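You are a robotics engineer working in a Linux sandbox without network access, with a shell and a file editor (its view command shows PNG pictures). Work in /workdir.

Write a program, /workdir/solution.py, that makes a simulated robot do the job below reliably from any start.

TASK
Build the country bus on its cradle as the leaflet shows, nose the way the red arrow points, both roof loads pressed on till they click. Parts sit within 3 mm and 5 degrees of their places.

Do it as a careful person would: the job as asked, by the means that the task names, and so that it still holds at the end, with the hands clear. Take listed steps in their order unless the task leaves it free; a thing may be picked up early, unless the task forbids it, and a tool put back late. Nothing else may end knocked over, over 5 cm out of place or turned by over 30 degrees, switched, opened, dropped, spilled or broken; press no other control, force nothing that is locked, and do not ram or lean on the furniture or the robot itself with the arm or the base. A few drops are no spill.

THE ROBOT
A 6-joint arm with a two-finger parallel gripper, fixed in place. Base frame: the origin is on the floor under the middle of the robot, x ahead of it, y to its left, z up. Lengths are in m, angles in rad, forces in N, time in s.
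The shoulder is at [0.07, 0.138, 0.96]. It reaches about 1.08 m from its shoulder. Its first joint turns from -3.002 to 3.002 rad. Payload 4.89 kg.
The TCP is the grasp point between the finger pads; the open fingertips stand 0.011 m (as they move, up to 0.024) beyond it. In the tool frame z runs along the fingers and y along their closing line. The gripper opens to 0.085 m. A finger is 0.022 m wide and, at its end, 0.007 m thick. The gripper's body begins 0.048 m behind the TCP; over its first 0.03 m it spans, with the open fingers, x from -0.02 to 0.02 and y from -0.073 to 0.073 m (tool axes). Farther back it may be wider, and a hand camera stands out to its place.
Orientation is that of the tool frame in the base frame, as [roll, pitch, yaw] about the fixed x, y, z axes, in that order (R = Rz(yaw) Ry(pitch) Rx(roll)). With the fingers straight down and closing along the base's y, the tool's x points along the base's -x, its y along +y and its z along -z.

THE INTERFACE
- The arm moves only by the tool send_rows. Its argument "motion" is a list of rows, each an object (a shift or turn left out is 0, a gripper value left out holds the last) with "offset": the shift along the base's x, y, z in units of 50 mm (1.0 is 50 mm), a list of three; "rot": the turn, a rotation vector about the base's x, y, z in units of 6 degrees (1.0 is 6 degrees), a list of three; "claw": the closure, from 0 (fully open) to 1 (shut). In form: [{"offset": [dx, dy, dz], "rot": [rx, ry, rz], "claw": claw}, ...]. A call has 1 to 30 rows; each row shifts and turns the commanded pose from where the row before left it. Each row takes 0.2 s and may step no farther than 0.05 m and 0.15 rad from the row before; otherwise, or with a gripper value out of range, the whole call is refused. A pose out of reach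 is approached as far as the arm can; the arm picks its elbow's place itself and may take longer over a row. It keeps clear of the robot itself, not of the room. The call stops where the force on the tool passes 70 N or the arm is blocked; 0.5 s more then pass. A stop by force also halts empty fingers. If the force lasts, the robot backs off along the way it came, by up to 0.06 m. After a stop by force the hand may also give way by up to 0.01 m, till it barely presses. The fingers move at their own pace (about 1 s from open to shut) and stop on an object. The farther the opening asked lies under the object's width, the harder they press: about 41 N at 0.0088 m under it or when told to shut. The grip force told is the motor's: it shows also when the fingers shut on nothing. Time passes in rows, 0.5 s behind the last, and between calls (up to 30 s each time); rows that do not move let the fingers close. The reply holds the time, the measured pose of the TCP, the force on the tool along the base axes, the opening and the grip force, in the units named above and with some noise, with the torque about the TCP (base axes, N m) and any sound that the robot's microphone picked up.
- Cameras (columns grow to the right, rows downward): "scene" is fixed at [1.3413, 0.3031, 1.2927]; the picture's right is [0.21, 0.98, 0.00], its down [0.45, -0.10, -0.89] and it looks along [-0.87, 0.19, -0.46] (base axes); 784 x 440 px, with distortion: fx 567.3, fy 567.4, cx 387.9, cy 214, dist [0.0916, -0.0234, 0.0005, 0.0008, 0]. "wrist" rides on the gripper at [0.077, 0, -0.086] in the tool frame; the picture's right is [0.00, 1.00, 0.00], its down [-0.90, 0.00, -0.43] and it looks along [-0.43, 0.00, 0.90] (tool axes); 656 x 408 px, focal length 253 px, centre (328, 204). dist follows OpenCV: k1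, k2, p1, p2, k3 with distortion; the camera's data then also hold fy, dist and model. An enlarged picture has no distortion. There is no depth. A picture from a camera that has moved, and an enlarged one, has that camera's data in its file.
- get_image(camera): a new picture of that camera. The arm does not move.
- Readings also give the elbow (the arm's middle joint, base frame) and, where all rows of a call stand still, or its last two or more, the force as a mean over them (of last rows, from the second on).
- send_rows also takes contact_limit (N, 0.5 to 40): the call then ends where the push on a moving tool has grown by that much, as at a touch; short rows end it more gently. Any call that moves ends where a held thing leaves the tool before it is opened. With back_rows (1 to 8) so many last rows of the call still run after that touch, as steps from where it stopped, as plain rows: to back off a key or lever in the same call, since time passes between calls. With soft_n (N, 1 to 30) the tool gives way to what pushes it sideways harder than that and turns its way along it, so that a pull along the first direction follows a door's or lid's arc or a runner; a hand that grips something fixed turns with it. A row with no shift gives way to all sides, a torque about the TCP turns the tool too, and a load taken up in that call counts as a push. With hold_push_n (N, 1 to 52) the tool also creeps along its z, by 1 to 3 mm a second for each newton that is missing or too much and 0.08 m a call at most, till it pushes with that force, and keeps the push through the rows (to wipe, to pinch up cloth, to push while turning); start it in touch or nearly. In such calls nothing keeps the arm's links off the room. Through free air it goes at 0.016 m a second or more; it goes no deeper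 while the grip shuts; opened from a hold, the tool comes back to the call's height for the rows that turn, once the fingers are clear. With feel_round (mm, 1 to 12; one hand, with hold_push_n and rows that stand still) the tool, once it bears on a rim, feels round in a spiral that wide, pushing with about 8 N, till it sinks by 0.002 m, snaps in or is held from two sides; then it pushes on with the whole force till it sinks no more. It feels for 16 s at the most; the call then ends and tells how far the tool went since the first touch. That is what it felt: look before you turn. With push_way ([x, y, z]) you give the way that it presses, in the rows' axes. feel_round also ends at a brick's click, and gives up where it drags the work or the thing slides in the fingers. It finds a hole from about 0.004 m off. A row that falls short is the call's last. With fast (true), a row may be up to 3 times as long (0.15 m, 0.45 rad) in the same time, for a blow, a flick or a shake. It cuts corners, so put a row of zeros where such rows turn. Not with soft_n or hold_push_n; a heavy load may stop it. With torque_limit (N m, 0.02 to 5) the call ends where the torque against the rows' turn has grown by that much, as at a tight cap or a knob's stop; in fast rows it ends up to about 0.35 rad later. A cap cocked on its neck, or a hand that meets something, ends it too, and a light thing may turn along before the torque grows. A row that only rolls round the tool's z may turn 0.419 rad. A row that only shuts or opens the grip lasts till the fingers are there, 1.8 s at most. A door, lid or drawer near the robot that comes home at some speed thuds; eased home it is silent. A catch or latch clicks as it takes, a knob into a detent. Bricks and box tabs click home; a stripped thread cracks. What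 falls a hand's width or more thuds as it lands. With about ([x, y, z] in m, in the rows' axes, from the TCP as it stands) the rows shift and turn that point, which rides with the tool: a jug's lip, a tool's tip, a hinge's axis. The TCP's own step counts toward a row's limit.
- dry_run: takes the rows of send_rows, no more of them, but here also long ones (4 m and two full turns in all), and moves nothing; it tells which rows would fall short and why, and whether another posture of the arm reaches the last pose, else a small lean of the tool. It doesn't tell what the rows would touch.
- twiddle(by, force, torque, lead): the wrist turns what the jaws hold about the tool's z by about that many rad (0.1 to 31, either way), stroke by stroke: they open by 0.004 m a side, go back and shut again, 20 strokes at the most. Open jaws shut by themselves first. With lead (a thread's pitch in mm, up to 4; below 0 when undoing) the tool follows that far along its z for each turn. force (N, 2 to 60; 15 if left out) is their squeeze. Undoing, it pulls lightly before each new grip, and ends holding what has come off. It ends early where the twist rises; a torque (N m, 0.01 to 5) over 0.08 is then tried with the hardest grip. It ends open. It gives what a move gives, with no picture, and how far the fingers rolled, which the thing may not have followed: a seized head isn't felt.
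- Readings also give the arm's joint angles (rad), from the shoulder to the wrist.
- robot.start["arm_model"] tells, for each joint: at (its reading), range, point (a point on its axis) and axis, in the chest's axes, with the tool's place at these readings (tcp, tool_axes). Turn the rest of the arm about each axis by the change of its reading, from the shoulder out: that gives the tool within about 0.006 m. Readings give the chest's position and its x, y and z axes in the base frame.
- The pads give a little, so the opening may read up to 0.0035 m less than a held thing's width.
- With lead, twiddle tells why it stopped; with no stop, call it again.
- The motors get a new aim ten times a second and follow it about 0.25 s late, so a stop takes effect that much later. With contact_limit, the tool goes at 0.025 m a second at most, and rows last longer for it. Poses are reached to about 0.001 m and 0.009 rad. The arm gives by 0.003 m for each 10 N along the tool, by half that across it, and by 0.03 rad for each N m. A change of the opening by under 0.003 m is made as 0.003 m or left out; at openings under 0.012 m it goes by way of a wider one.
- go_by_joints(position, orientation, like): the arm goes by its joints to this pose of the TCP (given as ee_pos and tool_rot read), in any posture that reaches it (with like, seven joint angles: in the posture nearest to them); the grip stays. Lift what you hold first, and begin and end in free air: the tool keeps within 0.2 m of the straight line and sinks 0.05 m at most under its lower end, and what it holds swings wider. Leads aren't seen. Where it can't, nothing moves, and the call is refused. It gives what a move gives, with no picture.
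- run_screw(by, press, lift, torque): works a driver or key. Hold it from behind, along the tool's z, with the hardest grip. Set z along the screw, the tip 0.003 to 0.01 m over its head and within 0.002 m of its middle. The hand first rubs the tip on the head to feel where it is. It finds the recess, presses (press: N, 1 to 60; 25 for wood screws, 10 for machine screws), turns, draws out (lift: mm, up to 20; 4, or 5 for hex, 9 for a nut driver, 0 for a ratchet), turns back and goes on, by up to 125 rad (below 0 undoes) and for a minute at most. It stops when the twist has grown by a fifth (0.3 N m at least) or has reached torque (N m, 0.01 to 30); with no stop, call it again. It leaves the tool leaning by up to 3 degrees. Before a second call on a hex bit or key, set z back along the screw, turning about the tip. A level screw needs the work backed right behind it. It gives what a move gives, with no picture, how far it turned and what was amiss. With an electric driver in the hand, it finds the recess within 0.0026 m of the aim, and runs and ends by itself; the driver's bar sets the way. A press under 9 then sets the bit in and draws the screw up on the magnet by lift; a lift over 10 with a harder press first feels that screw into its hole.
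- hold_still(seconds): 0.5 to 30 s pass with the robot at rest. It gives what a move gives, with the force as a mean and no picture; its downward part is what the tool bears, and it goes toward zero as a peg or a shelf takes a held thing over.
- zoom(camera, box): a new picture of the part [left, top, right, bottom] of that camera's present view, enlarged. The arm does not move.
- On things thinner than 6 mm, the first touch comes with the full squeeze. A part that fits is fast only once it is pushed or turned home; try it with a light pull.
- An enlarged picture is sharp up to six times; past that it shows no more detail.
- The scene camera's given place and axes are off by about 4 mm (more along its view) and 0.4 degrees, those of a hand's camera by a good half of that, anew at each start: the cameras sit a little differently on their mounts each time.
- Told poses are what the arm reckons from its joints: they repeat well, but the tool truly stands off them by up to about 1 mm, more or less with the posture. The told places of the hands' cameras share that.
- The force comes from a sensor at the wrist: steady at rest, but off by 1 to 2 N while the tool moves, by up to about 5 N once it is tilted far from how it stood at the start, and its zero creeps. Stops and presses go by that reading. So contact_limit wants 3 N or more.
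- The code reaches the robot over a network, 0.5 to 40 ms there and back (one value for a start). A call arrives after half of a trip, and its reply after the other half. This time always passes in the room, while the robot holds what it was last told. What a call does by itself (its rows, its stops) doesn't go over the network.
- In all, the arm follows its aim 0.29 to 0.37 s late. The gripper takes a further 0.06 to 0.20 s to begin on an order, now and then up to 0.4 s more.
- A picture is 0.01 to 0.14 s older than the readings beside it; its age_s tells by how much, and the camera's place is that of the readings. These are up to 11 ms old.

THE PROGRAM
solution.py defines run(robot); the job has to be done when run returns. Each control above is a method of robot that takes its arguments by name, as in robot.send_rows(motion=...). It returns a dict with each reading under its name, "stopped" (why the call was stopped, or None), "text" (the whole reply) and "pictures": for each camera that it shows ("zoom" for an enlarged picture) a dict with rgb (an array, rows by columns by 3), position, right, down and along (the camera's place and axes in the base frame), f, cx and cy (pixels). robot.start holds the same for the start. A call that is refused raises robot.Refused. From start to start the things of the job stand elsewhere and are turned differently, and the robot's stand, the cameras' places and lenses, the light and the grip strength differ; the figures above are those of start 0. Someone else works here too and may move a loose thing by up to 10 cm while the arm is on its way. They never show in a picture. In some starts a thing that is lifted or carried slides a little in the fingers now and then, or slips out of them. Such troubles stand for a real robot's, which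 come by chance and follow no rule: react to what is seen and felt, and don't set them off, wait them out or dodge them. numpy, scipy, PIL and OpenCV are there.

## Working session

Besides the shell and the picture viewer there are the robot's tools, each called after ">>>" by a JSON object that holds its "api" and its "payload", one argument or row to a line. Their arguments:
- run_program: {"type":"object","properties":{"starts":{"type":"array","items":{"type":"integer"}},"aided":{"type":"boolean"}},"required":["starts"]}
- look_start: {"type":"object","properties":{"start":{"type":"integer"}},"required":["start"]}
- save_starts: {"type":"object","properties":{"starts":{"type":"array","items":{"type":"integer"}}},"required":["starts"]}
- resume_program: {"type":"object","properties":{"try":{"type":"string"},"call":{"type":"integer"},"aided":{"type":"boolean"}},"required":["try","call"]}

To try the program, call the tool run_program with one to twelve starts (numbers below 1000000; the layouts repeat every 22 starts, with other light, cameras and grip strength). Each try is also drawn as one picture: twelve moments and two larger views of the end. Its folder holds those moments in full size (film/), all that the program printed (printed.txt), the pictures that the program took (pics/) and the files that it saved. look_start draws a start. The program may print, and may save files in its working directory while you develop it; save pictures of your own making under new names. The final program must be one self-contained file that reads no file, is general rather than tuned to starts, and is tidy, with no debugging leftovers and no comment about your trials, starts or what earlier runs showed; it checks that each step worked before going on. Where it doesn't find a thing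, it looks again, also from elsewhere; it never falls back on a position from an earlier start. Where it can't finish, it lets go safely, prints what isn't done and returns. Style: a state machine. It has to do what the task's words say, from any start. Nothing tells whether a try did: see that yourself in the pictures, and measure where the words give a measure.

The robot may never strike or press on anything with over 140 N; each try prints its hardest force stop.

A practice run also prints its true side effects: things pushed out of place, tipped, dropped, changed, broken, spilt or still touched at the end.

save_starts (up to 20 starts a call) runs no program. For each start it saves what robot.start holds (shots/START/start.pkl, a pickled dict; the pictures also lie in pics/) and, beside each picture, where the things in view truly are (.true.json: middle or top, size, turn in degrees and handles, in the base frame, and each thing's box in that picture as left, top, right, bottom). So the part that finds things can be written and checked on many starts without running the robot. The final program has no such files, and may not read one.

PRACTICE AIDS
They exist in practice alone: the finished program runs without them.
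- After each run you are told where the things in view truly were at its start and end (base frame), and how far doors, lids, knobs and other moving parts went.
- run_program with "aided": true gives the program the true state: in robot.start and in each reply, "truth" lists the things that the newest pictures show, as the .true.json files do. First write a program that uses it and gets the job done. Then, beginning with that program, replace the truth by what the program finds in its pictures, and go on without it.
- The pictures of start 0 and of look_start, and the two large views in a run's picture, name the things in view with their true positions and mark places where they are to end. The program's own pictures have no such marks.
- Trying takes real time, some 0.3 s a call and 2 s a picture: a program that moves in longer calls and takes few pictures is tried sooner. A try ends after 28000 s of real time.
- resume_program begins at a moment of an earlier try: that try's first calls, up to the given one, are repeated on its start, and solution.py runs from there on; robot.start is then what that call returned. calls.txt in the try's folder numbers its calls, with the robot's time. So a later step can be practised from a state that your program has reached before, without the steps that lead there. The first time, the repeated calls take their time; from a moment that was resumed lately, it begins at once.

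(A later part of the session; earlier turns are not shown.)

>>> {"api": "run_program", "payload": {
  "starts": [215,216,217,218,219,220,221,222,223,224,225,226]
}}

```text
start 215: the program ran to its end; ended at 728 s after 515 calls; force stops 0; side effects: none; picture: runs/040_start215/film.png
truly, at the start (base frame, m): bus chassis middle [0.386, 0.469, 0.759], turned 2.0 degrees; wheel set middle [0.345, 0.335, 0.76], turned 12.0 degrees; wheel set middle [0.066, 0.587, 0.76], turned -176.0 degrees; bus bumper middle [0.171, 0.588, 0.747], turned 135.0 degrees; bus bonnet middle [0.167, 0.393, 0.754], turned -146.0 degrees; bus body middle [0.804, 0.608, 0.755], turned -96.0 degrees; bus bench middle [0.64, 0.489, 0.761], turned 65.0 degrees; bus bench middle [0.847, 0.426, 0.761], turned 163.0 degrees; bus bench middle [0.427, 0.388, 0.761], turned 136.0 degrees; windscreen panel middle [0.573, 0.565, 0.78], turned 0.0 degrees; tail board middle [0.567, 0.373, 0.774], turned 114.0 degrees; spare wheel middle [0.683, 0.783, 0.755], turned -50.0 degrees; bus roof middle [0.117, 0.772, 0.753], turned 91.0 degrees; toy milk churn middle [0.64, 0.35, 0.753], turned 80.0 degrees; toy coffee sack middle [0.521, 0.691, 0.757], turned 54.0 degrees
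truly, at the end (base frame, m): bus chassis middle [0.38, 0.575, 0.785], turned 0.0 degrees; wheel set middle [0.312, 0.576, 0.776], turned -180.0 degrees; wheel set middle [0.465, 0.575, 0.776], turned 180.0 degrees; bus bumper middle [0.491, 0.575, 0.784], turned 0.0 degrees; bus bonnet middle [0.467, 0.574, 0.811], turned 0.0 degrees; bus body middle [0.349, 0.575, 0.812], turned 0.0 degrees; bus bench middle [0.349, 0.575, 0.827], turned 0.0 degrees; bus bench middle [0.392, 0.575, 0.827], turned -1.0 degrees; bus bench middle [0.307, 0.575, 0.827], turned -1.0 degrees; windscreen panel middle [0.428, 0.575, 0.84], turned 0.0 degrees; tail board middle [0.262, 0.575, 0.84], turned 0.0 degrees; spare wheel middle [0.259, 0.575, 0.833], turned 0.0 degrees; bus roof middle [0.349, 0.575, 0.881], turned 0.0 degrees; toy milk churn middle [0.379, 0.575, 0.898], turned -91.0 degrees; toy coffee sack middle [0.309, 0.576, 0.897], turned -4.0 degrees; leaflet middle [0.411, 0.864, 0.873], turned -2.0 degrees
The bus is built.

start 216: the program ran to its end; ended at 718 s after 468 calls; force stops 0; side effects: none; picture: runs/040_start216/film.png
truly, at the start (base frame, m): bus chassis middle [0.215, 0.567, 0.759], turned -41.0 degrees; wheel set middle [0.064, 0.492, 0.76], turned -65.0 degrees; wheel set middle [0.185, 0.464, 0.76], turned 29.0 degrees; bus bumper middle [0.217, 0.726, 0.747], turned -32.0 degrees; bus bonnet middle [0.008, 0.814, 0.754], turned 94.0 degrees; bus body middle [0.575, 0.219, 0.755], turned 45.0 degrees; bus bench middle [0.701, 0.487, 0.761], turned -96.0 degrees; bus bench middle [0.444, 0.344, 0.761], turned 126.0 degrees; bus bench middle [0.328, 0.44, 0.761], turned -18.0 degrees; windscreen panel middle [0.486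, 0.454, 0.78], turned -45.0 degrees; tail board middle [0.36, 0.211, 0.774], turned 113.0 degrees; spare wheel middle [0.439, 0.617, 0.755], turned 99.0 degrees; bus roof middle [0.19, 0.871, 0.753], turned 60.0 degrees; toy milk churn middle [0.446, 0.185, 0.753], turned -55.0 degrees; toy coffee sack middle [0.411, 0.408, 0.757], turned 98.0 degrees; lacquer tin middle [0.689, 0.173, 0.771], turned -45.0 degrees
truly, at the end (base frame, m): bus chassis middle [0.357, 0.598, 0.785], turned -45.0 degrees; wheel set middle [0.417, 0.538, 0.776], turned 135.0 degrees; wheel set middle [0.309, 0.646, 0.776], turned -45.0 degrees; bus bonnet middle [0.419, 0.536, 0.811], turned -45.0 degrees; bus body middle [0.335, 0.62, 0.812], turned -45.0 degrees; bus bench middle [0.365, 0.59, 0.827], turned -45.0 degrees; bus bench middle [0.336, 0.62, 0.827], turned -45.0 degrees; bus bench middle [0.306, 0.649, 0.827], turned -45.0 degrees; windscreen panel middle [0.392, 0.564, 0.84], turned 135.0 degrees; tail board middle [0.274, 0.681, 0.84], turned -45.0 degrees; spare wheel middle [0.271, 0.684, 0.833], turned 135.0 degrees; bus roof middle [0.335, 0.62, 0.881], turned -45.0 degrees; toy milk churn middle [0.356, 0.599, 0.898], turned -136.0 degrees; toy coffee sack middle [0.307, 0.648, 0.897], turned -112.0 degrees; leaflet middle [0.5, 0.872, 0.873], turned -43.0 degrees
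The bus is built.

start 217: the program ran to its end; ended at 789 s after 562 calls; force stops 0; side effects: none; picture: runs/040_start217/film.png
truly, at the start (base frame, m): bus chassis middle [0.357, 0.514, 0.759], turned -2.0 degrees; wheel set middle [0.215, 0.445, 0.76], turned 65.0 degrees; wheel set middle [0.163, 0.728, 0.76], turned -90.0 degrees; bus bumper middle [0.232, 0.731, 0.747], turned 16.0 degrees; bus bonnet middle [0.122, 0.554, 0.754], turned 173.0 degrees; bus body middle [0.731, 0.812, 0.755], turned -58.0 degrees; bus bench middle [0.712, 0.469, 0.761], turned 124.0 degrees; bus bench middle [0.374, 0.722, 0.761], turned 138.0 degrees; bus bench middle [0.343, 0.379, 0.761], turned -3.0 degrees; windscreen panel middle [0.523, 0.615, 0.78], turned 0.0 degrees; tail board middle [0.536, 0.533, 0.774], turned 152.0 degrees; spare wheel middle [0.481, 0.739, 0.755], turned 45.0 degrees; bus roof middle [0.033, 0.702, 0.753], turned 102.0 degrees; toy milk churn middle [0.553, 0.416, 0.753], turned 147.0 degrees; toy coffee sack middle [0.753, 0.61, 0.757], turned 121.0 degrees
truly, at the end (base frame, m): bus chassis middle [0.33, 0.625, 0.785], turned 0.0 degrees; wheel set middle [0.415, 0.625, 0.776], turned -180.0 degrees; wheel set middle [0.262, 0.625, 0.776], turned 0.0 degrees; bus bumper middle [0.441, 0.625, 0.784], turned 0.0 degrees; bus bonnet middle [0.417, 0.624, 0.811], turned 0.0 degrees; bus body middle [0.299, 0.625, 0.812], turned 180.0 degrees; bus bench middle [0.341, 0.624, 0.827], turned 0.0 degrees; bus bench middle [0.257, 0.625, 0.827], turned 0.0 degrees; bus bench middle [0.299, 0.625, 0.827], turned 0.0 degrees; windscreen panel middle [0.378, 0.624, 0.84], turned 0.0 degrees; tail board middle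 [0.212, 0.625, 0.84], turned 0.0 degrees; spare wheel middle [0.208, 0.625, 0.833], turned -180.0 degrees; bus roof middle [0.298, 0.624, 0.881], turned 0.0 degrees; toy milk churn middle [0.328, 0.625, 0.898], turned 93.0 degrees; toy coffee sack middle [0.258, 0.624, 0.897], turned 23.0 degrees; leaflet middle [0.321, 0.915, 0.873], turned 4.0 degrees
The bus is built.

start 218: the program ran to its end; ended at 692 s after 472 calls; force stops 0; side effects: none; picture: runs/040_start218/film.png
truly, at the start (base frame, m): bus chassis middle [0.31, 0.459, 0.759], turned 1.0 degrees; wheel set middle [0.109, 0.471, 0.76], turned 126.0 degrees; wheel set middle [0.017, 0.463, 0.76], turned -17.0 degrees; bus bumper middle [0.296, 0.688, 0.747], turned 85.0 degrees; bus bonnet middle [0.181, 0.355, 0.754], turned -77.0 degrees; bus body middle [0.687, 0.321, 0.755], turned 83.0 degrees; bus bench middle [0.706, 0.698, 0.761], turned 95.0 degrees; bus bench middle [0.502, 0.667, 0.761], turned 109.0 degrees; bus bench middle [0.668, 0.458, 0.761], turned 23.0 degrees; windscreen panel middle [0.523, 0.565, 0.78], turned 0.0 degrees; tail board middle [0.56, 0.445, 0.774], turned 99.0 degrees; spare wheel middle [0.727, 0.595, 0.755], turned -148.0 degrees; bus roof middle [0.058, 0.739, 0.753], turned -73.0 degrees; toy milk churn middle [0.318, 0.347, 0.753], turned 49.0 degrees; toy coffee sack middle [0.412, 0.69, 0.757], turned -42.0 degrees; leaflet middle [0.388, 0.851, 0.873], turned -2.0 degrees
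truly, at the end (base frame, m): bus chassis middle [0.33, 0.575, 0.785], turned 0.0 degrees; wheel set middle [0.262, 0.576, 0.776], turned 0.0 degrees; wheel set middle [0.415, 0.575, 0.776], turned 180.0 degrees; bus bumper middle [0.442, 0.575, 0.784], turned 0.0 degrees; bus bonnet middle [0.418, 0.574, 0.811], turned 0.0 degrees; bus body middle [0.3, 0.575, 0.812], turned 0.0 degrees; bus bench middle [0.342, 0.575, 0.827], turned 0.0 degrees; bus bench middle [0.257, 0.575, 0.827], turned 0.0 degrees; bus bench middle [0.299, 0.576, 0.827], turned 0.0 degrees; windscreen panel middle [0.379, 0.575, 0.84], turned 0.0 degrees; tail board middle [0.213, 0.575, 0.84], turned 0.0 degrees; spare wheel middle [0.209, 0.575, 0.833], turned -180.0 degrees; bus roof middle [0.3, 0.576, 0.881], turned 0.0 degrees; toy milk churn middle [0.33, 0.576, 0.898], turned 89.0 degrees; toy coffee sack middle [0.26, 0.576, 0.897], turned 112.0 degrees; leaflet middle [0.388, 0.851, 0.873], turned -2.0 degrees
The bus is built.

start 219: the program ran to its end; ended at 683 s after 454 calls; force stops 0; side effects: none; picture: runs/040_start219/film.png
truly, at the start (base frame, m): bus chassis middle [0.354, 0.559, 0.759], turned 178.0 degrees; wheel set middle [0.436, 0.779, 0.76], turned 154.0 degrees; wheel set middle [0.376, 0.454, 0.76], turned -156.0 degrees; bus bumper middle [0.071, 0.743, 0.747], turned 167.0 degrees; bus bonnet middle [0.176, 0.748, 0.754], turned -171.0 degrees; bus body middle [0.786, 0.654, 0.755], turned 73.0 degrees; bus bench middle [0.582, 0.532, 0.761], turned -88.0 degrees; bus bench middle [0.772, 0.459, 0.761], turned 103.0 degrees; bus bench middle [0.455, 0.472, 0.761], turned 21.0 degrees; windscreen panel middle [0.573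, 0.665, 0.78], turned 0.0 degrees; tail board middle [0.672, 0.783, 0.774], turned -148.0 degrees; spare wheel middle [0.564, 0.778, 0.755], turned 84.0 degrees; bus roof middle [0.077, 0.525, 0.753], turned 102.0 degrees; toy milk churn middle [0.324, 0.772, 0.753], turned 44.0 degrees; toy coffee sack middle [0.619, 0.473, 0.757], turned 37.0 degrees; baluster middle [-0.032, 0.71, 0.765], turned 0.0 degrees
truly, at the end (base frame, m): bus chassis middle [0.38, 0.675, 0.785], turned 0.0 degrees; wheel set middle [0.311, 0.675, 0.776], turned 0.0 degrees; wheel set middle [0.464, 0.675, 0.776], turned 0.0 degrees; bus bumper middle [0.491, 0.675, 0.784], turned 0.0 degrees; bus bonnet middle [0.467, 0.674, 0.811], turned 0.0 degrees; bus body middle [0.349, 0.675, 0.812], turned 180.0 degrees; bus bench middle [0.349, 0.674, 0.827], turned 0.0 degrees; bus bench middle [0.391, 0.674, 0.827], turned 0.0 degrees; bus bench middle [0.307, 0.675, 0.827], turned 0.0 degrees; windscreen panel middle [0.429, 0.675, 0.84], turned 0.0 degrees; tail board middle [0.262, 0.675, 0.84], turned 0.0 degrees; spare wheel middle [0.259, 0.675, 0.833], turned -1.0 degrees; bus roof middle [0.349, 0.675, 0.881], turned 0.0 degrees; toy milk churn middle [0.379, 0.675, 0.898], turned -90.0 degrees; toy coffee sack middle [0.309, 0.675, 0.897], turned -81.0 degrees; leaflet middle [0.366, 0.965, 0.873], turned 5.0 degrees
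The bus is built.

start 220: the program ran to its end; ended at 718 s after 480 calls; force stops 0; side effects: none; picture: runs/040_start220/film.png
truly, at the start (base frame, m): bus chassis middle [0.411, 0.339, 0.759], turned -145.0 degrees; wheel set middle [0.188, 0.635, 0.76], turned -131.0 degrees; wheel set middle [0.165, 0.38, 0.76], turned 163.0 degrees; bus bumper middle [0.408, 0.684, 0.747], turned -158.0 degrees; bus bonnet middle [0.029, 0.413, 0.754], turned -157.0 degrees; bus body middle [0.753, 0.699, 0.755], turned -117.0 degrees; bus bench middle [0.641, 0.714, 0.761], turned -147.0 degrees; bus bench middle [0.82, 0.508, 0.761], turned -51.0 degrees; bus bench middle [0.515, 0.473, 0.761], turned -154.0 degrees; windscreen panel middle [0.573, 0.565, 0.78], turned 0.0 degrees; tail board middle [0.475, 0.693, 0.774], turned 142.0 degrees; spare wheel middle [0.62, 0.367, 0.755], turned 57.0 degrees; bus roof middle [0.085, 0.527, 0.753], turned 10.0 degrees; toy milk churn middle [0.587, 0.449, 0.753], turned 57.0 degrees; toy coffee sack middle [0.563, 0.671, 0.757], turned -145.0 degrees; balcony shutter middle [-0.037, 0.68, 0.777], turned 0.0 degrees
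truly, at the end (base frame, m): bus chassis middle [0.38, 0.575, 0.785], turned 0.0 degrees; wheel set middle [0.311, 0.575, 0.776], turned 0.0 degrees; wheel set middle [0.464, 0.574, 0.776], turned 0.0 degrees; bus bumper middle [0.491, 0.575, 0.784], turned 0.0 degrees; bus bonnet middle [0.467, 0.575, 0.811], turned 0.0 degrees; bus body middle [0.349, 0.575, 0.812], turned 0.0 degrees; bus bench middle [0.349, 0.575, 0.827], turned 0.0 degrees; bus bench middle [0.392, 0.575, 0.827], turned 0.0 degrees; bus bench middle [0.307, 0.574, 0.827], turned 0.0 degrees; windscreen panel middle [0.428, 0.574, 0.84], turned 0.0 degrees; tail board middle [0.262, 0.574, 0.84], turned 0.0 degrees; spare wheel middle [0.258, 0.574, 0.833], turned 180.0 degrees; bus roof middle [0.349, 0.574, 0.881], turned 0.0 degrees; toy milk churn middle [0.379, 0.574, 0.898], turned -90.0 degrees; toy coffee sack middle [0.309, 0.574, 0.897], turned 132.0 degrees; leaflet middle [0.349, 0.859, 0.873], turned 7.0 degrees
The bus is built.

start 221: the program ran to its end; ended at 1052 s after 614 calls; force stops 0; side effects: none; picture: runs/040_start221/film.png
truly, at the start (base frame, m): bus chassis middle [0.303, 0.478, 0.759], turned -1.0 degrees; wheel set middle [0.149, 0.356, 0.76], turned -104.0 degrees; wheel set middle [0.28, 0.364, 0.76], turned 161.0 degrees; bus bumper middle [0.176, 0.702, 0.747], turned 26.0 degrees; bus bonnet middle [0.009, 0.388, 0.754], turned -132.0 degrees; bus body middle [0.64, 0.714, 0.755], turned -179.0 degrees; bus bench middle [0.496, 0.677, 0.761], turned 59.0 degrees; bus bench middle [0.453, 0.402, 0.761], turned -137.0 degrees; bus bench middle [0.366, 0.392, 0.761], turned 24.0 degrees; windscreen panel middle [0.523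, 0.565, 0.78], turned 0.0 degrees; tail board middle [0.661, 0.351, 0.774], turned 128.0 degrees; spare wheel middle [0.595, 0.472, 0.755], turned 176.0 degrees; bus roof middle [0.037, 0.62, 0.753], turned -91.0 degrees; toy milk churn middle [0.377, 0.714, 0.753], turned -157.0 degrees; toy coffee sack middle [0.575, 0.402, 0.757], turned -78.0 degrees; baluster middle [-0.082, 0.61, 0.765], turned 0.0 degrees
truly, at the end (base frame, m): bus chassis middle [0.33, 0.575, 0.785], turned 0.0 degrees; wheel set middle [0.414, 0.575, 0.776], turned 0.0 degrees; wheel set middle [0.262, 0.575, 0.776], turned 1.0 degrees; bus bumper middle [0.441, 0.574, 0.784], turned 0.0 degrees; bus bonnet middle [0.416, 0.575, 0.811], turned 0.0 degrees; bus body middle [0.298, 0.575, 0.812], turned 0.0 degrees; bus bench middle [0.298, 0.575, 0.827], turned 0.0 degrees; bus bench middle [0.34, 0.575, 0.827], turned 0.0 degrees; bus bench middle [0.256, 0.575, 0.827], turned 0.0 degrees; windscreen panel middle [0.377, 0.575, 0.84], turned 0.0 degrees; tail board middle [0.21, 0.575, 0.84], turned 0.0 degrees; spare wheel middle [0.205, 0.575, 0.833], turned 1.0 degrees; bus roof middle [0.298, 0.575, 0.881], turned -1.0 degrees; toy milk churn middle [0.328, 0.574, 0.898], turned -90.0 degrees; toy coffee sack middle [0.258, 0.575, 0.897], turned -147.0 degrees; baluster middle [-0.082, 0.61, 0.765], turned 0.0 degrees
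Not done: spare wheel

start 222: the program ran to its end; ended at 851 s after 612 calls; force stops 0; side effects: none; picture: runs/040_start222/film.png
truly, at the start (base frame, m): bus chassis middle [0.434, 0.373, 0.759], turned 16.0 degrees; wheel set middle [0.376, 0.658, 0.76], turned -110.0 degrees; wheel set middle [0.292, 0.702, 0.76], turned 37.0 degrees; bus bumper middle [0.274, 0.439, 0.747], turned 16.0 degrees; bus bonnet middle [0.115, 0.653, 0.754], turned 113.0 degrees; bus body middle [0.777, 0.513, 0.755], turned 84.0 degrees; bus bench middle [0.652, 0.734, 0.761], turned -140.0 degrees; bus bench middle [0.56, 0.662, 0.761], turned 180.0 degrees; bus bench middle [0.657, 0.353, 0.761], turned 58.0 degrees; windscreen panel middle [0.573, 0.565, 0.78], turned 0.0 degrees; tail board middle [0.61, 0.481, 0.774], turned 92.0 degrees; spare wheel middle [0.675, 0.495, 0.746], turned -30.0 degrees; bus roof middle [0.066, 0.442, 0.753], turned -92.0 degrees; toy milk churn middle [0.523, 0.465, 0.753], turned 131.0 degrees; toy coffee sack middle [0.78, 0.651, 0.757], turned -94.0 degrees
truly, at the end (base frame, m): bus chassis middle [0.38, 0.575, 0.785], turned 0.0 degrees; wheel set middle [0.312, 0.576, 0.776], turned 0.0 degrees; wheel set middle [0.465, 0.574, 0.776], turned 0.0 degrees; bus bumper middle [0.491, 0.575, 0.784], turned 0.0 degrees; bus bonnet middle [0.467, 0.575, 0.811], turned 0.0 degrees; bus body middle [0.348, 0.575, 0.812], turned 0.0 degrees; bus bench middle [0.348, 0.575, 0.827], turned 0.0 degrees; bus bench middle [0.306, 0.575, 0.827], turned 0.0 degrees; bus bench middle [0.391, 0.575, 0.827], turned 0.0 degrees; windscreen panel middle [0.428, 0.575, 0.84], turned 0.0 degrees; tail board middle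 [0.261, 0.574, 0.84], turned 0.0 degrees; spare wheel middle [0.258, 0.574, 0.833], turned -180.0 degrees; bus roof middle [0.349, 0.574, 0.881], turned 0.0 degrees; toy milk churn middle [0.379, 0.574, 0.898], turned -104.0 degrees; toy coffee sack middle [0.309, 0.574, 0.897], turned -49.0 degrees; leaflet middle [0.425, 0.87, 0.873], turned 0.0 degrees
The bus is built.

start 223: the program ran to its end; ended at 678 s after 491 calls; force stops 0; side effects: none; picture: runs/040_start223/film.png
truly, at the start (base frame, m): bus chassis middle [0.371, 0.377, 0.759], turned -127.0 degrees; wheel set middle [0.038, 0.595, 0.76], turned 133.0 degrees; wheel set middle [0.183, 0.734, 0.76], turned -6.0 degrees; bus bumper middle [0.075, 0.503, 0.747], turned 51.0 degrees; bus bonnet middle [0.239, 0.401, 0.754], turned 167.0 degrees; bus body middle [0.726, 0.501, 0.755], turned -151.0 degrees; bus bench middle [0.536, 0.73, 0.761], turned -152.0 degrees; bus bench middle [0.511, 0.541, 0.761], turned -139.0 degrees; bus bench middle [0.353, 0.741, 0.761], turned -134.0 degrees; windscreen panel middle [0.523, 0.615, 0.78], turned 0.0 degrees; tail board middle [0.574, 0.469, 0.774], turned -155.0 degrees; spare wheel middle [0.637, 0.701, 0.755], turned -162.0 degrees; bus roof middle [0.057, 0.768, 0.753], turned -74.0 degrees; toy milk churn middle [0.266, 0.742, 0.753], turned -21.0 degrees; toy coffee sack middle [0.691, 0.742, 0.757], turned -111.0 degrees; baluster middle [-0.166, 0.66, 0.765], turned 0.0 degrees
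truly, at the end (base frame, m): bus chassis middle [0.33, 0.624, 0.785], turned 0.0 degrees; wheel set middle [0.414, 0.625, 0.776], turned 0.0 degrees; wheel set middle [0.261, 0.625, 0.776], turned 0.0 degrees; bus bumper middle [0.441, 0.624, 0.784], turned 0.0 degrees; bus bonnet middle [0.417, 0.624, 0.811], turned 0.0 degrees; bus body middle [0.299, 0.625, 0.812], turned 0.0 degrees; bus bench middle [0.341, 0.625, 0.827], turned -1.0 degrees; bus bench middle [0.299, 0.625, 0.827], turned -1.0 degrees; bus bench middle [0.256, 0.625, 0.827], turned 0.0 degrees; windscreen panel middle [0.378, 0.624, 0.84], turned 0.0 degrees; tail board middle [0.212, 0.626, 0.84], turned 0.0 degrees; spare wheel middle [0.208, 0.626, 0.833], turned 180.0 degrees; bus roof middle [0.299, 0.625, 0.881], turned -1.0 degrees; toy milk churn middle [0.329, 0.624, 0.898], turned -90.0 degrees; toy coffee sack middle [0.259, 0.625, 0.897], turned 124.0 degrees; leaflet middle [0.412, 0.915, 0.873], turned -4.0 degrees
The bus is built.

start 224: the program ran to its end; ended at 717 s after 499 calls; force stops 0; side effects: none; picture: runs/040_start224/film.png
truly, at the start (base frame, m): bus chassis middle [0.413, 0.47, 0.759], turned 60.0 degrees; wheel set middle [0.264, 0.478, 0.76], turned 116.0 degrees; wheel set middle [0.6, 0.56, 0.76], turned 165.0 degrees; bus bumper middle [0.188, 0.681, 0.747], turned 56.0 degrees; bus bonnet middle [0.049, 0.59, 0.754], turned -8.0 degrees; bus body middle [0.811, 0.556, 0.755], turned -103.0 degrees; bus bench middle [0.692, 0.506, 0.761], turned 26.0 degrees; bus bench middle [0.556, 0.791, 0.761], turned -112.0 degrees; bus bench middle [0.786, 0.718, 0.761], turned 10.0 degrees; windscreen panel middle [0.623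, 0.665, 0.78], turned 0.0 degrees; tail board middle [0.672, 0.412, 0.774], turned 128.0 degrees; spare wheel middle [0.621, 0.729, 0.755], turned -126.0 degrees; bus roof middle [0.146, 0.884, 0.753], turned -95.0 degrees; toy milk churn middle [0.518, 0.46, 0.753], turned -80.0 degrees; toy coffee sack middle [0.754, 0.786, 0.757], turned 168.0 degrees; baluster middle [0.018, 0.71, 0.765], turned 0.0 degrees
truly, at the end (base frame, m): bus chassis middle [0.43, 0.675, 0.785], turned 0.0 degrees; wheel set middle [0.362, 0.676, 0.776], turned 0.0 degrees; wheel set middle [0.515, 0.674, 0.776], turned 0.0 degrees; bus bumper middle [0.541, 0.675, 0.784], turned 0.0 degrees; bus bonnet middle [0.517, 0.675, 0.811], turned 0.0 degrees; bus body middle [0.399, 0.675, 0.812], turned 0.0 degrees; bus bench middle [0.399, 0.675, 0.827], turned 0.0 degrees; bus bench middle [0.357, 0.675, 0.827], turned 0.0 degrees; bus bench middle [0.441, 0.674, 0.827], turned 0.0 degrees; windscreen panel middle [0.478, 0.674, 0.84], turned 0.0 degrees; tail board middle [0.312, 0.675, 0.84], turned 0.0 degrees; spare wheel middle [0.308, 0.675, 0.833], turned -180.0 degrees; bus roof middle [0.399, 0.675, 0.881], turned 0.0 degrees; toy milk churn middle [0.429, 0.675, 0.898], turned -90.0 degrees; toy coffee sack middle [0.359, 0.675, 0.897], turned -169.0 degrees; leaflet middle [0.451, 0.974, 0.873], turned -2.0 degrees
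The bus is built.

start 225: the program ran to its end; ended at 993 s after 579 calls; force stops 0; side effects: none; picture: runs/040_start225/film.png
truly, at the start (base frame, m): bus chassis middle [0.393, 0.475, 0.759], turned 3.0 degrees; wheel set middle [0.24, 0.376, 0.76], turned -177.0 degrees; wheel set middle [0.375, 0.35, 0.76], turned 141.0 degrees; bus bumper middle [0.002, 0.502, 0.747], turned 118.0 degrees; bus bonnet middle [0.158, 0.452, 0.754], turned 84.0 degrees; bus body middle [0.675, 0.41, 0.755], turned 119.0 degrees; bus bench middle [0.591, 0.693, 0.761], turned 179.0 degrees; bus bench middle [0.473, 0.392, 0.761], turned 7.0 degrees; bus bench middle [0.676, 0.702, 0.761], turned -24.0 degrees; windscreen panel middle [0.573, 0.565, 0.78], turned 0.0 degrees; tail board middle [0.395, 0.697, 0.774], turned -32.0 degrees; spare wheel middle [0.491, 0.723, 0.756], turned 177.0 degrees; bus roof middle [0.123, 0.604, 0.753], turned -103.0 degrees; toy milk churn middle [0.502, 0.328, 0.753], turned 53.0 degrees; toy coffee sack middle [0.76, 0.613, 0.757], turned -135.0 degrees; baluster middle [-0.032, 0.61, 0.765], turned 0.0 degrees
truly, at the end (base frame, m): bus chassis middle [0.38, 0.575, 0.785], turned 0.0 degrees; wheel set middle [0.312, 0.575, 0.776], turned 180.0 degrees; wheel set middle [0.465, 0.575, 0.776], turned 0.0 degrees; bus bumper middle [0.491, 0.575, 0.784], turned 0.0 degrees; bus bonnet middle [0.466, 0.575, 0.811], turned 0.0 degrees; bus body middle [0.348, 0.575, 0.812], turned 0.0 degrees; bus bench middle [0.348, 0.575, 0.827], turned 0.0 degrees; bus bench middle [0.306, 0.574, 0.827], turned 0.0 degrees; bus bench middle [0.39, 0.575, 0.827], turned 0.0 degrees; windscreen panel middle [0.427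, 0.575, 0.84], turned 0.0 degrees; tail board middle [0.26, 0.574, 0.84], turned 0.0 degrees; spare wheel middle [0.255, 0.574, 0.833], turned 1.0 degrees; bus roof middle [0.348, 0.575, 0.881], turned 1.0 degrees; toy milk churn middle [0.378, 0.575, 0.898], turned 87.0 degrees; toy coffee sack middle [0.308, 0.574, 0.897], turned 144.0 degrees; baluster middle [-0.032, 0.61, 0.765], turned 0.0 degrees
Not done: spare wheel

start 226: the program ran to its end; ended at 887 s after 580 calls; force stops 0; side effects: none; picture: runs/040_start226/film.png
truly, at the start (base frame, m): bus chassis middle [0.189, 0.394, 0.759], turned 96.0 degrees; wheel set middle [0.273, 0.391, 0.76], turned 79.0 degrees; wheel set middle [0.057, 0.5, 0.76], turned 88.0 degrees; bus bumper middle [0.048, 0.428, 0.747], turned 76.0 degrees; bus bonnet middle [0.25, 0.756, 0.754], turned -17.0 degrees; bus body middle [0.695, 0.489, 0.755], turned 68.0 degrees; bus bench middle [0.451, 0.398, 0.761], turned 166.0 degrees; bus bench middle [0.575, 0.503, 0.761], turned -91.0 degrees; bus bench middle [0.703, 0.635, 0.761], turned 112.0 degrees; windscreen panel middle [0.473, 0.615, 0.78], turned 0.0 degrees; tail board middle [0.45, 0.73, 0.774], turned 77.0 degrees; spare wheel middle [0.364, 0.784, 0.755], turned -116.0 degrees; bus roof middle [0.031, 0.672, 0.753], turned -35.0 degrees; toy milk churn middle [0.279, 0.512, 0.753], turned -59.0 degrees; toy coffee sack middle [0.392, 0.552, 0.757], turned 60.0 degrees; baluster middle [-0.132, 0.66, 0.765], turned 0.0 degrees
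truly, at the end (base frame, m): bus chassis middle [0.28, 0.624, 0.785], turned 0.0 degrees; wheel set middle [0.365, 0.625, 0.776], turned 0.0 degrees; wheel set middle [0.212, 0.625, 0.776], turned 180.0 degrees; bus bumper middle [0.391, 0.624, 0.784], turned 0.0 degrees; bus bonnet middle [0.367, 0.624, 0.811], turned 0.0 degrees; bus body middle [0.249, 0.625, 0.812], turned 0.0 degrees; bus bench middle [0.207, 0.625, 0.827], turned 0.0 degrees; bus bench middle [0.248, 0.625, 0.827], turned 0.0 degrees; bus bench middle [0.291, 0.625, 0.827], turned 0.0 degrees; windscreen panel middle [0.328, 0.624, 0.84], turned 0.0 degrees; tail board middle [0.162, 0.625, 0.84], turned 0.0 degrees; spare wheel middle [0.158, 0.624, 0.833], turned 179.0 degrees; bus roof middle [0.248, 0.625, 0.881], turned 0.0 degrees; toy milk churn middle [0.278, 0.625, 0.898], turned -90.0 degrees; toy coffee sack middle [0.208, 0.625, 0.897], turned -128.0 degrees; leaflet middle [0.326, 0.932, 0.873], turned 0.0 degrees
The bus is built.
```

```bash
cd /workdir; for s in 221 225; do echo == $s; awk '/plan spare wheel/{f=1} f' runs/040_start$s/log.txt | grep -vE "review (chassis|wheel|bench|bonnet|bumper|sack|churn)|inspect (roof|sack|churn)|held q" | cut -c1-150 | head -75; done
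```

```text
== 221
[ 541.5 #381] plan spare wheel -> pick cpu 1.4 w32 c0.8+0.3+0.9 lean 20>20 open 46 seat=True
[ 551.7 #387] pick spare wheel -> carry cpu 0.1 opening 30.8 of 31.8
[ 567.7 #395] insert spare wheel -> release cpu 0.0 [ 1.18  0.44 -0.4   0.11  0.42 -0.34]
[ 575.2 #401]   on peg [ 0.68  0.34 -0.41  0.    0.   -0.16] q 0.76 cpu 0.5
[ 575.2 #401]   proud -0.68 [ 0.68  0.34 -0.41  0.    0.   -0.16] accept
[ 575.2 #401] verify spare wheel -> accept cpu 0.6 [ 0.68  0.34 -0.41  0.    0.   -0.16] q 0.76
The spare wheel is in place.
[ 579.3 #404] plan roof -> pick cpu 0.4 w58 c0.5+0.4+0.0 lean 1>0 open 72 seat=True
[ 592.9 #410] pick roof -> carry cpu 0.2 opening 58.0 of 58.0
[ 604.1 #417] insert roof -> release cpu 0.0 [-0.31  0.15 -0.39 -0.2  -0.28 -0.29]
[ 607.3 #421] verify roof -> accept cpu 0.4 [ 0.16  0.16 -0.64  0.21 -0.16 -0.26] q 0.81
The roof is in place.
[ 612.9 #424] plan sack -> pick cpu 2.5 w36 c0.2+0.1+0.0 lean 0>0 open 50 seat=True
[ 630.7 #431] pick sack -> carry cpu 0.2 opening 36.0 of 36.0
[ 644.2 #438]    stop: row 8: touch 5.0 F [-0.6 -0.7  2.2] w 0.0352 
[ 644.2 #438] insert sack -> release cpu 0.0 [ 0.67  0.72  0.87 -0.07  0.26  0.  ]
[ 647.4 #442] verify sack -> press cpu 0.4 [ 0.53  0.52  1.16 -0.13  0.04  0.  ] q 0.77
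[ 655.5 #446]    stop: row 11: touch 15 F [-1.1 -0.5  2.1] w 0.0 ['heard: snap']
[ 657.2 #447] press sack -> verify cpu 0.1 
[ 657.2 #449] verify sack -> accept cpu 0.4 [ 0.65  0.69  0.67 -0.42 -0.03  0.  ] q 0.80
The sack is in place.
[ 660.9 #452] plan churn -> pick cpu 6.4 w26 c0.7+0.1+4.4 lean 10>80 open 40 seat=True
[ 678.8 #458] pick churn -> carry cpu 0.2 opening 26.0 of 26.0
[ 691.5 #465]    stop: row 9: touch 5.0 F [-0.9  0.7 -4.2] w 0.026 ['heard: snap']
[ 691.5 #465] insert churn -> release cpu 0.0 [ 0.04 -0.33  0.12  0.02 -0.11  0.01]
[ 695.3 #469] verify churn -> accept cpu 0.4 [ 0.15 -0.27  0.1   0.07  0.02 -0.  ] q 0.66
The churn is in place.
[ 695.3 #469] find churn -> snug cpu 0.0 
[ 707.5 #473]    stop: row 15: touch 4.0 F [ 1.  -0.4  2.8] w 0.0 
[ 711.9 #475] snug churn -> check_peg cpu 0.2 (False, array([-5.61,  0.14, -1.05]))
[ 716.8 #479]   on peg [-2.58  0.63 -0.63 -0.   -0.04  0.73] q 0.81 cpu 0.9
[ 716.8 #479] check_peg spare wheel -> nudge cpu 0.9 
[ 716.8 #479] nudge TROUBLE there is no clear way to press there
nudge: there is no clear way to press there
[ 719.6 #480] recover spare wheel -> find cpu 0.0 
[ 727.9 #486]   inspect spare wheel True q 0.63 [205.49 575.51 833.62] up [-0.   -0.01  1.  ] cpu 1.3
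[ 727.9 #486]   proud 2.9 [-2.9   0.45 -0.32 -0.    0.09  0.76] nudge
[ 727.9 #486] find spare wheel -> nudge cpu 1.3 
[ 727.9 #486] nudge TROUBLE there is no clear way to press there
nudge: there is no clear way to press there
[ 730.6 #487] recover spare wheel -> find cpu 0.0 
[ 741.5 #493]   inspect spare wheel True q 0.61 [205.56 575.54 832.96] up [-0.  1.  0.] cpu 1.2
[ 741.5 #493]   proud 2.83 [-2.83  0.48 -0.98 -0.    0.23  0.91] nudge
[ 741.5 #493] find spare wheel -> nudge cpu 1.2 
[ 741.5 #493] nudge TROUBLE there is no clear way to press there
nudge: there is no clear way to press there
[ 744.1 #494] recover spare wheel -> find cpu 0.0 
[ 754.5 #500]   inspect spare wheel True q 0.63 [205.57 575.68 833.05] up [-0.  0.  1.] cpu 1.1
[ 754.5 #500]   proud 2.82 [-2.82  0.62 -0.89  0.    0.19  0.89] nudge
[ 754.5 #500] find spare wheel -> nudge cpu 1.2 
[ 754.5 #500] nudge TROUBLE there is no clear way to press there
nudge: there is no clear way to press there
[ 757.2 #501] recover spare wheel -> find cpu 0.0 
[ 767.7 #507]   inspect spare wheel True q 0.61 [205.3  575.45 833.57] up [-0.  0.  1.] cpu 1.2
[ 767.7 #507]   proud 3.09 [-3.09  0.38 -0.37  0.    0.16  0.81] nudge
[ 767.7 #507] find spare wheel -> nudge cpu 1.2 
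[ 767.7 #507] nudge TROUBLE there is no clear way to press there
nudge: there is no clear way to press there
[ 770.4 #508] recover spare wheel -> find cpu 0.0 
[ 780.8 #514]   inspect spare wheel True q 0.62 [205.48 575.69 833.38] up [-0.  1.  0.] cpu 1.1
[ 780.8 #514]   proud 2.91 [-2.91  0.62 -0.56 -0.    0.17  0.75] nudge
[ 780.8 #514] find spare wheel -> nudge cpu 1.2 
[ 780.8 #514] nudge TROUBLE there is no clear way to press there
nudge: there is no clear way to press there
[ 783.5 #515] recover spare wheel -> find cpu 0.0 
[ 793.9 #521]   inspect spare wheel True q 0.63 [205.33 575.6  833.78] up [0. 1. 0.] cpu 1.1
[ 793.9 #521] plan spare wheel -> make_room cpu 5.6 
[ 793.9 #521] make_room spare wheel -> drag cpu 0.0 
[ 793.9 #521] drag TROUBLE there is no clear way to press there
drag: there is no clear way to press there
[ 802.6 #522] recover spare wheel -> find cpu 0.0 
[ 813.0 #528]   inspect spare wheel True q 0.62 [205.4  575.56 833.44] up [-0.  1.  0.] cpu 1.2
[ 813.0 #528] plan spare wheel -> make_room cpu 5.7 
[ 813.0 #528] make_room spare wheel -> drag cpu 0.0 
[ 813.0 #528] drag TROUBLE there is no clear way to press there
== 225
[ 505.8 #350] plan spare wheel -> pick cpu 1.6 w32 c0.8+0.3+0.9 lean 20>20 open 46 seat=True
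[ 515.8 #356] pick spare wheel -> carry cpu 0.1 opening 31.5 of 31.8
[ 533.7 #367] insert spare wheel -> release cpu 0.0 [ 0.52  0.82 -0.56  0.   -0.19  0.33]
[ 541.1 #373]   on peg [ 0.02  0.75 -0.49 -0.    0.    0.97] q 0.70 cpu 0.6
[ 541.1 #373]   proud -0.02 [ 0.02  0.75 -0.49 -0.    0.    0.97] accept
[ 541.1 #373] verify spare wheel -> accept cpu 0.6 [ 0.02  0.75 -0.49 -0.    0.    0.97] q 0.70
The spare wheel is in place.
[ 545.2 #376] plan roof -> pick cpu 0.5 w58 c0.8+0.1+0.0 lean 1>0 open 72 seat=True
[ 558.9 #382] pick roof -> carry cpu 0.2 opening 58.0 of 58.0
[ 569.9 #389] insert roof -> release cpu 0.0 [-0.33 -0.35 -0.57  0.18 -0.26  0.26]
[ 572.9 #393] verify roof -> accept cpu 0.3 [-0.18 -0.33 -0.76  0.14 -0.54  0.28] q 0.44
The roof is in place.
[ 578.2 #396] plan sack -> pick cpu 1.9 w36 c0.4+0.1+0.1 lean 10>10 open 50 seat=True
[ 590.8 #402] pick sack -> carry cpu 0.1 opening 35.5 of 36.0
[ 602.8 #409]    stop: row 9: touch 5.0 F [-0.4  0.   0.2] w 0.0355 ['heard: snap']
[ 602.8 #409] insert sack -> release cpu 0.0 [ 0.38 -0.1  -0.02 -0.42  0.   -0.02]
[ 606.0 #413] verify sack -> accept cpu 0.4 [ 0.4  -0.22  0.27  0.08  0.05  0.  ] q 0.87
The sack is in place.
[ 611.4 #416] plan churn -> pick cpu 4.4 w26 c1.0+2.2+1.1 lean 50>40 open 35 seat=True
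[ 625.5 #422] pick churn -> carry cpu 0.1 opening 26.0 of 26.0
[ 639.9 #430]    stop: row 9: touch 5.0 F [0.2 0.  0.3] w 0.026 ['heard: snap']
[ 639.9 #430] insert churn -> release cpu 0.0 [-0.43 -0.19 -0.14  0.13  0.29 -0.01]
[ 643.5 #434] verify churn -> accept cpu 0.4 [-0.09 -0.15 -0.33  0.02  0.18 -0.  ] q 0.67
The churn is in place.
[ 643.5 #434] find churn -> snug cpu 0.0 
[ 654.1 #438]    stop: row 14: touch 4.0 F [ 1.8 -0.8  1.7] w 0.0 
[ 658.4 #440] snug churn -> check_peg cpu 0.1 (False, array([-5.97, -0.07, -0.95]))
[ 663.2 #444]   on peg [-3.25  0.01 -0.11 -0.   -0.78  1.18] q 0.88 cpu 0.8
[ 663.2 #444] check_peg spare wheel -> nudge cpu 0.9 
[ 663.2 #444] nudge TROUBLE there is no clear way to press there
nudge: there is no clear way to press there
[ 666.0 #445] recover spare wheel -> find cpu 0.0 
[ 674.1 #451]   inspect spare wheel True q 0.60 [254.68 574.5  833.8 ] up [-0. -0.  1.] cpu 1.1
[ 674.1 #451]   proud 3.45 [-3.45 -0.51 -0.28 -0.    0.09  1.01] nudge
[ 674.1 #451] find spare wheel -> nudge cpu 1.2 
[ 674.1 #451] nudge TROUBLE there is no clear way to press there
nudge: there is no clear way to press there
[ 676.7 #452] recover spare wheel -> find cpu 0.0 
[ 684.2 #458]   inspect spare wheel True q 0.61 [254.87 574.41 833.87] up [-0.  0.  1.] cpu 1.1
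[ 684.2 #458]   proud 3.27 [-3.27 -0.6  -0.21  0.    0.11  1.03] nudge
[ 684.2 #458] find spare wheel -> nudge cpu 1.1 
[ 684.2 #458] nudge TROUBLE there is no clear way to press there
nudge: there is no clear way to press there
[ 686.8 #459] recover spare wheel -> find cpu 0.0 
[ 697.5 #465]   inspect spare wheel True q 0.60 [254.95 574.62 832.88] up [-0.  0.  1.] cpu 1.1
[ 697.5 #465]   proud 3.19 [-3.19 -0.39 -1.2   0.    0.25  1.11] nudge
[ 697.5 #465] find spare wheel -> nudge cpu 1.2 
[ 697.5 #465] nudge TROUBLE there is no clear way to press there
nudge: there is no clear way to press there
[ 700.2 #466] recover spare wheel -> find cpu 0.0 
[ 710.5 #472]   inspect spare wheel True q 0.63 [255.04 574.54 833.02] up [-0.  0.  1.] cpu 1.1
[ 710.5 #472]   proud 3.1 [-3.1  -0.47 -1.06  0.    0.22  1.05] nudge
[ 710.5 #472] find spare wheel -> nudge cpu 1.1 
[ 710.5 #472] nudge TROUBLE there is no clear way to press there
nudge: there is no clear way to press there
[ 713.1 #473] recover spare wheel -> find cpu 0.0 
[ 723.5 #479]   inspect spare wheel True q 0.61 [255.02 574.58 832.99] up [-0.  0.  1.] cpu 1.2
[ 723.5 #479]   proud 3.11 [-3.11 -0.43 -1.09  0.    0.21  1.07] nudge
[ 723.5 #479] find spare wheel -> nudge cpu 1.2 
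[ 723.5 #479] nudge TROUBLE there is no clear way to press there
nudge: there is no clear way to press there
[ 726.1 #480] recover spare wheel -> find cpu 0.0 
[ 736.6 #486]   inspect spare wheel True q 0.59 [255.03 574.64 832.83] up [-0.  0.  1.] cpu 1.3
[ 736.6 #486] plan spare wheel -> make_room cpu 5.8 
[ 736.6 #486] make_room spare wheel -> drag cpu 0.0 
[ 736.6 #486] drag TROUBLE there is no clear way to press there
drag: there is no clear way to press there
[ 745.5 #487] recover spare wheel -> find cpu 0.0 
[ 755.9 #493]   inspect spare wheel True q 0.62 [255.11 574.75 832.94] up [-0.  0.  1.] cpu 1.2
[ 755.9 #493] plan spare wheel -> make_room cpu 5.6 
[ 755.9 #493] make_room spare wheel -> drag cpu 0.0 
[ 755.9 #493] drag TROUBLE there is no clear way to press there
drag: there is no clear way to press there
[ 764.5 #494] recover spare wheel -> find cpu 0.0 
[ 774.9 #500]   inspect spare wheel True q 0.63 [255.06 574.64 833.03] up [-0.  0.  1.] cpu 1.2
```

```bash
cd /workdir && grep -h "on peg" runs/040_start2{15,16,17,18,19,20,22,23,24,26}/log.txt | cut -c1-100; grep -c "nudge spare" runs/040_*/log.txt
```

```text
[ 574.8 #418]   on peg [ 0.88  0.11 -1.25 -0.   -0.24 -0.19] q 0.96 cpu 0.5
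[ 710.3 #502]   on peg [ 0.19 -0.35 -0.51  0.    0.06 -0.25] q 0.83 cpu 0.9
[ 536.3 #361]   on peg [ 0.28 -0.03 -0.51  0.    0.06 -0.15] q 0.67 cpu 0.6
[ 680.4 #448]   on peg [-0.24 -0.21 -0.4   0.    0.02 -0.15] q 0.70 cpu 0.9
[ 639.5 #473]   on peg [ 0.52  0.59 -0.24 -0.    0.08 -0.42] q 0.78 cpu 0.6
[ 767.2 #548]   on peg [-0.66  0.71 -0.12 -0.   -0.02  0.21] q 0.77 cpu 0.9
[ 524.8 #372]   on peg [ 0.58  0.14 -0.08  0.    0.01  0.36] q 0.84 cpu 0.6
[ 669.3 #458]   on peg [ 0.58  0.48 -0.5  -0.    0.3  -0.14] q 0.82 cpu 0.8
[ 511.8 #357]   on peg [ 1.11 -0.03 -0.72  0.    0.09 -0.63] q 0.78 cpu 0.6
[ 655.0 #437]   on peg [ 0.15  0.59 -0.47 -0.   -0.05 -0.58] q 0.77 cpu 0.8
[ 536.2 #372]   on peg [ 0.68 -0.64 -0.66  0.    0.03  0.15] q 0.91 cpu 0.6
[ 677.7 #455]   on peg [ 0.26 -0.71 -0.54  0.    0.19 -0.11] q 0.85 cpu 0.8
[ 656.1 #497]   on peg [ 0.1  -0.27 -0.8  -0.    0.08  0.16] q 0.91 cpu 0.7
[ 800.6 #581]   on peg [-0.52 -0.86 -0.71  0.   -0.06  0.15] q 0.79 cpu 0.9
[ 519.5 #391]   on peg [ 0.62  1.02 -0.24  0.   -0.01  0.06] q 0.87 cpu 0.6
[ 660.9 #478]   on peg [-0.16 -0.09  0.07  0.    0.03 -0.37] q 0.86 cpu 0.8
[ 552.0 #397]   on peg [ 0.62 -0.94  0.31 -0.    0.08 -0.09] q 0.93 cpu 0.5
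[ 699.1 #486]   on peg [-0.07 -0.63 -0.39  0.    0.09  0.24] q 0.84 cpu 0.9
[ 704.7 #470]   on peg [ 0.11  0.45  0.33  0.   -0.01 -0.86] q 0.84 cpu 0.7
[ 860.1 #561]   on peg [-0.52 -0.63 -0.6   0.    0.04 -1.18] q 0.75 cpu 0.8
runs/040_start215/log.txt:0
runs/040_start216/log.txt:0
runs/040_start217/log.txt:0
runs/040_start218/log.txt:0
runs/040_start219/log.txt:0
runs/040_start220/log.txt:0
runs/040_start221/log.txt:0
runs/040_start222/log.txt:0
runs/040_start223/log.txt:0
runs/040_start224/log.txt:0
runs/040_start225/log.txt:0
runs/040_start226/log.txt:0
```

```bash
cd /workdir && sed -n 1,103p src/50_planner.py; ls runs/040_start225/snap | grep plan | tr '\n' ' '
```

```text
# ---------------------------------------------------------------- keeping clear

AMPLE = 20 * MM
LINK_RADIUS = 52 * MM
EASY_REACH = 0.6


class Obstacles:
    """The table's level and points on all that stands on it, each with a margin to keep from it."""

    def __init__(self, chain, table, points, margins):
        self.chain, self.table = chain, table
        self.points, self.margins = points.astype(np.float32), margins.astype(np.float32)
        self.tree = cKDTree(points)

    def near(self, place):
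        """Those that can matter to a hand at that place."""
        keep = np.linalg.norm((self.points - place)[:, :2], axis=1) < 0.5
        return Obstacles(self.chain, self.table, self.points[keep], self.margins[keep])

    def gap(self, T, opening, load=None):
        """The room round the arm, the hand and a solid that it holds, up to what is ample."""
        return self.tightest(T, opening, load)[0]

    def tightest(self, T, opening, load=None):
        """The gap, and the point that is nearest to the hand if that is what sets it."""
        hand, links = HandShape.at(opening), self.chain.solve(T)[2]
        corners = hand.corners if load is None else np.vstack([hand.corners, load.corners])
        bones = np.linspace(links[:-1], links[1:], 9).reshape(-1, 3)
        room = min(AMPLE, (corners @ T[2, :3]).min() + T[2, 3] - self.table - 1.5 * MM,
                   min(bones[:, 2].min() - self.table, self.tree.query(bones, distance_upper_bound=0.1)[0].min()) - LINK_RADIUS)
        if room < 0:
            return room, None
        local = (self.points - T[:3, 3].astype(np.float32)) @ T[:3, :3].astype(np.float32)
        close = np.flatnonzero(inside(local, corners.min(0), corners.max(0)))
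        local, culprit = local[close], None
        folded = np.c_[local[:, 0], np.abs(local[:, 1]), local[:, 2]]
        for solid, points in [(solid, folded) for solid in hand.half] + ([(load, local)] if load else []):
            which = np.flatnonzero(inside(points, solid.low, solid.high))
            gaps = solid.depth(points[which]) - self.margins[close[which]]
            if gaps.min(initial=room) < room:
                room, culprit = gaps.min(), self.points[close[which[np.argmin(gaps)]]]
        return room, culprit

    def blocks_view(self, eye, target, spare):
        """Whether something stands on the line of sight, up to the spare distance from its end."""
        line = np.linspace(eye, target + unit(eye - target) * spare, 40)
        return self.tree.query(line, distance_upper_bound=0.01)[0].min() < 6 * MM


def inside(points, low, high, margin=AMPLE + 5 * MM):
    """Which of the points are within the margin of the box."""
    result = np.ones(len(points), bool)
    for k in (2, 0, 1):
        result &= np.abs(points[:, k] - (low[k] + high[k]) / 2) < (high[k] - low[k]) / 2 + margin
    return result


def transit(obstacles, start, end, opening, load=None):
    """The lowest clear path that rises from the start, swings over and comes down on the end.

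    A long one stays high enough to pass over a loose part that is not where it is thought to be.
    """
    chain, spare, aloft = obstacles.chain, 10 * MM if load is None else 18 * MM, copy.copy(obstacles)
    if norm((end - start)[:2, 3]) > 50 * MM:
        aloft.table += 40 * MM

    def within_reach(T):
        outward = unit((T[:3, 3] - chain.base) * [1, 1, 0])
        tries = np.array([shifted(T, outward * k * 3 * MM) for k in sorted(range(-50, 25), key=abs)])
        return tries[np.argmax(chain.reaches(tries))]

    def rise(T, height):
        """Poses straight up from T as far as the arm reaches there, and from then on along the edge of its reach."""
        steps = [shifted(T, Z * up) for up in np.linspace(0, max(0.0, height - T[2, 3]), 11)[1:]]
        straight = np.argmin(np.r_[chain.reaches(np.array(steps)), False])
        return [within_reach(step) for step in steps[max(straight - 1, 0):]]

    least_slack = min(0.04, chain.solve(start)[1] - 0.02)
    for height in min(start[2, 3], end[2, 3]) + np.array([0, 15, 30, 45, 60, 80, 100, 130, 170, 220, 300]) * MM:
        up, down = rise(start, height), rise(end, height)
        over = [up[-1]] + [within_reach(T) for T in chain.arc(up[-1], down[-1])]
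        if chain.solve(np.array(over))[1].min() > least_slack and all(aloft.gap(T, opening, load) > spare for T in over) \
                and all(obstacles.gap(T, opening, load) > 0 for T in up[1:] + down[1:]):
            return up[:-1] + over + down[-2::-1] + [end]
    raise NoWay("there is no clear way for the arm")


def way_out(T):
    """The direction, as nearly up as can be, in which open fingers slide off what is between them."""
    return unit(Z - T[:3, 1] * T[2, 1])


def hover(obstacles, T, way, opening, load=None):
    """The nearest pose that way from T with room to spare all round."""
    for rise in np.arange(0, 0.35, 5 * MM):
        if obstacles.gap(shifted(T, way * rise), opening, load) > (12 * MM if load is None else 18 * MM):
            return shifted(T, way * rise)
    raise NoWay("there is no room over the place")


0102_plan.pkl 0110_plan.pkl 0130_plan.pkl 0150_plan.pkl 0172_plan.pkl 0194_plan.pkl 0217_plan.pkl 0239_plan.pkl 0259_plan.pkl 0281_plan.pkl 0301_plan.pkl 0327_plan.pkl 0350_plan.pkl 0376_plan.pkl 0396_plan.pkl 0416_plan.pkl 0486_plan.pkl 0493_plan.pkl 0500_plan.pkl 0507_plan.pkl 0514_plan.pkl 0521_plan.pkl 0528_plan.pkl 0535_plan.pkl 0542_plan.pkl 0549_plan.pkl 0556_plan.pkl 0563_plan.pkl 0570_plan.pkl 0577_plan.pkl 
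```

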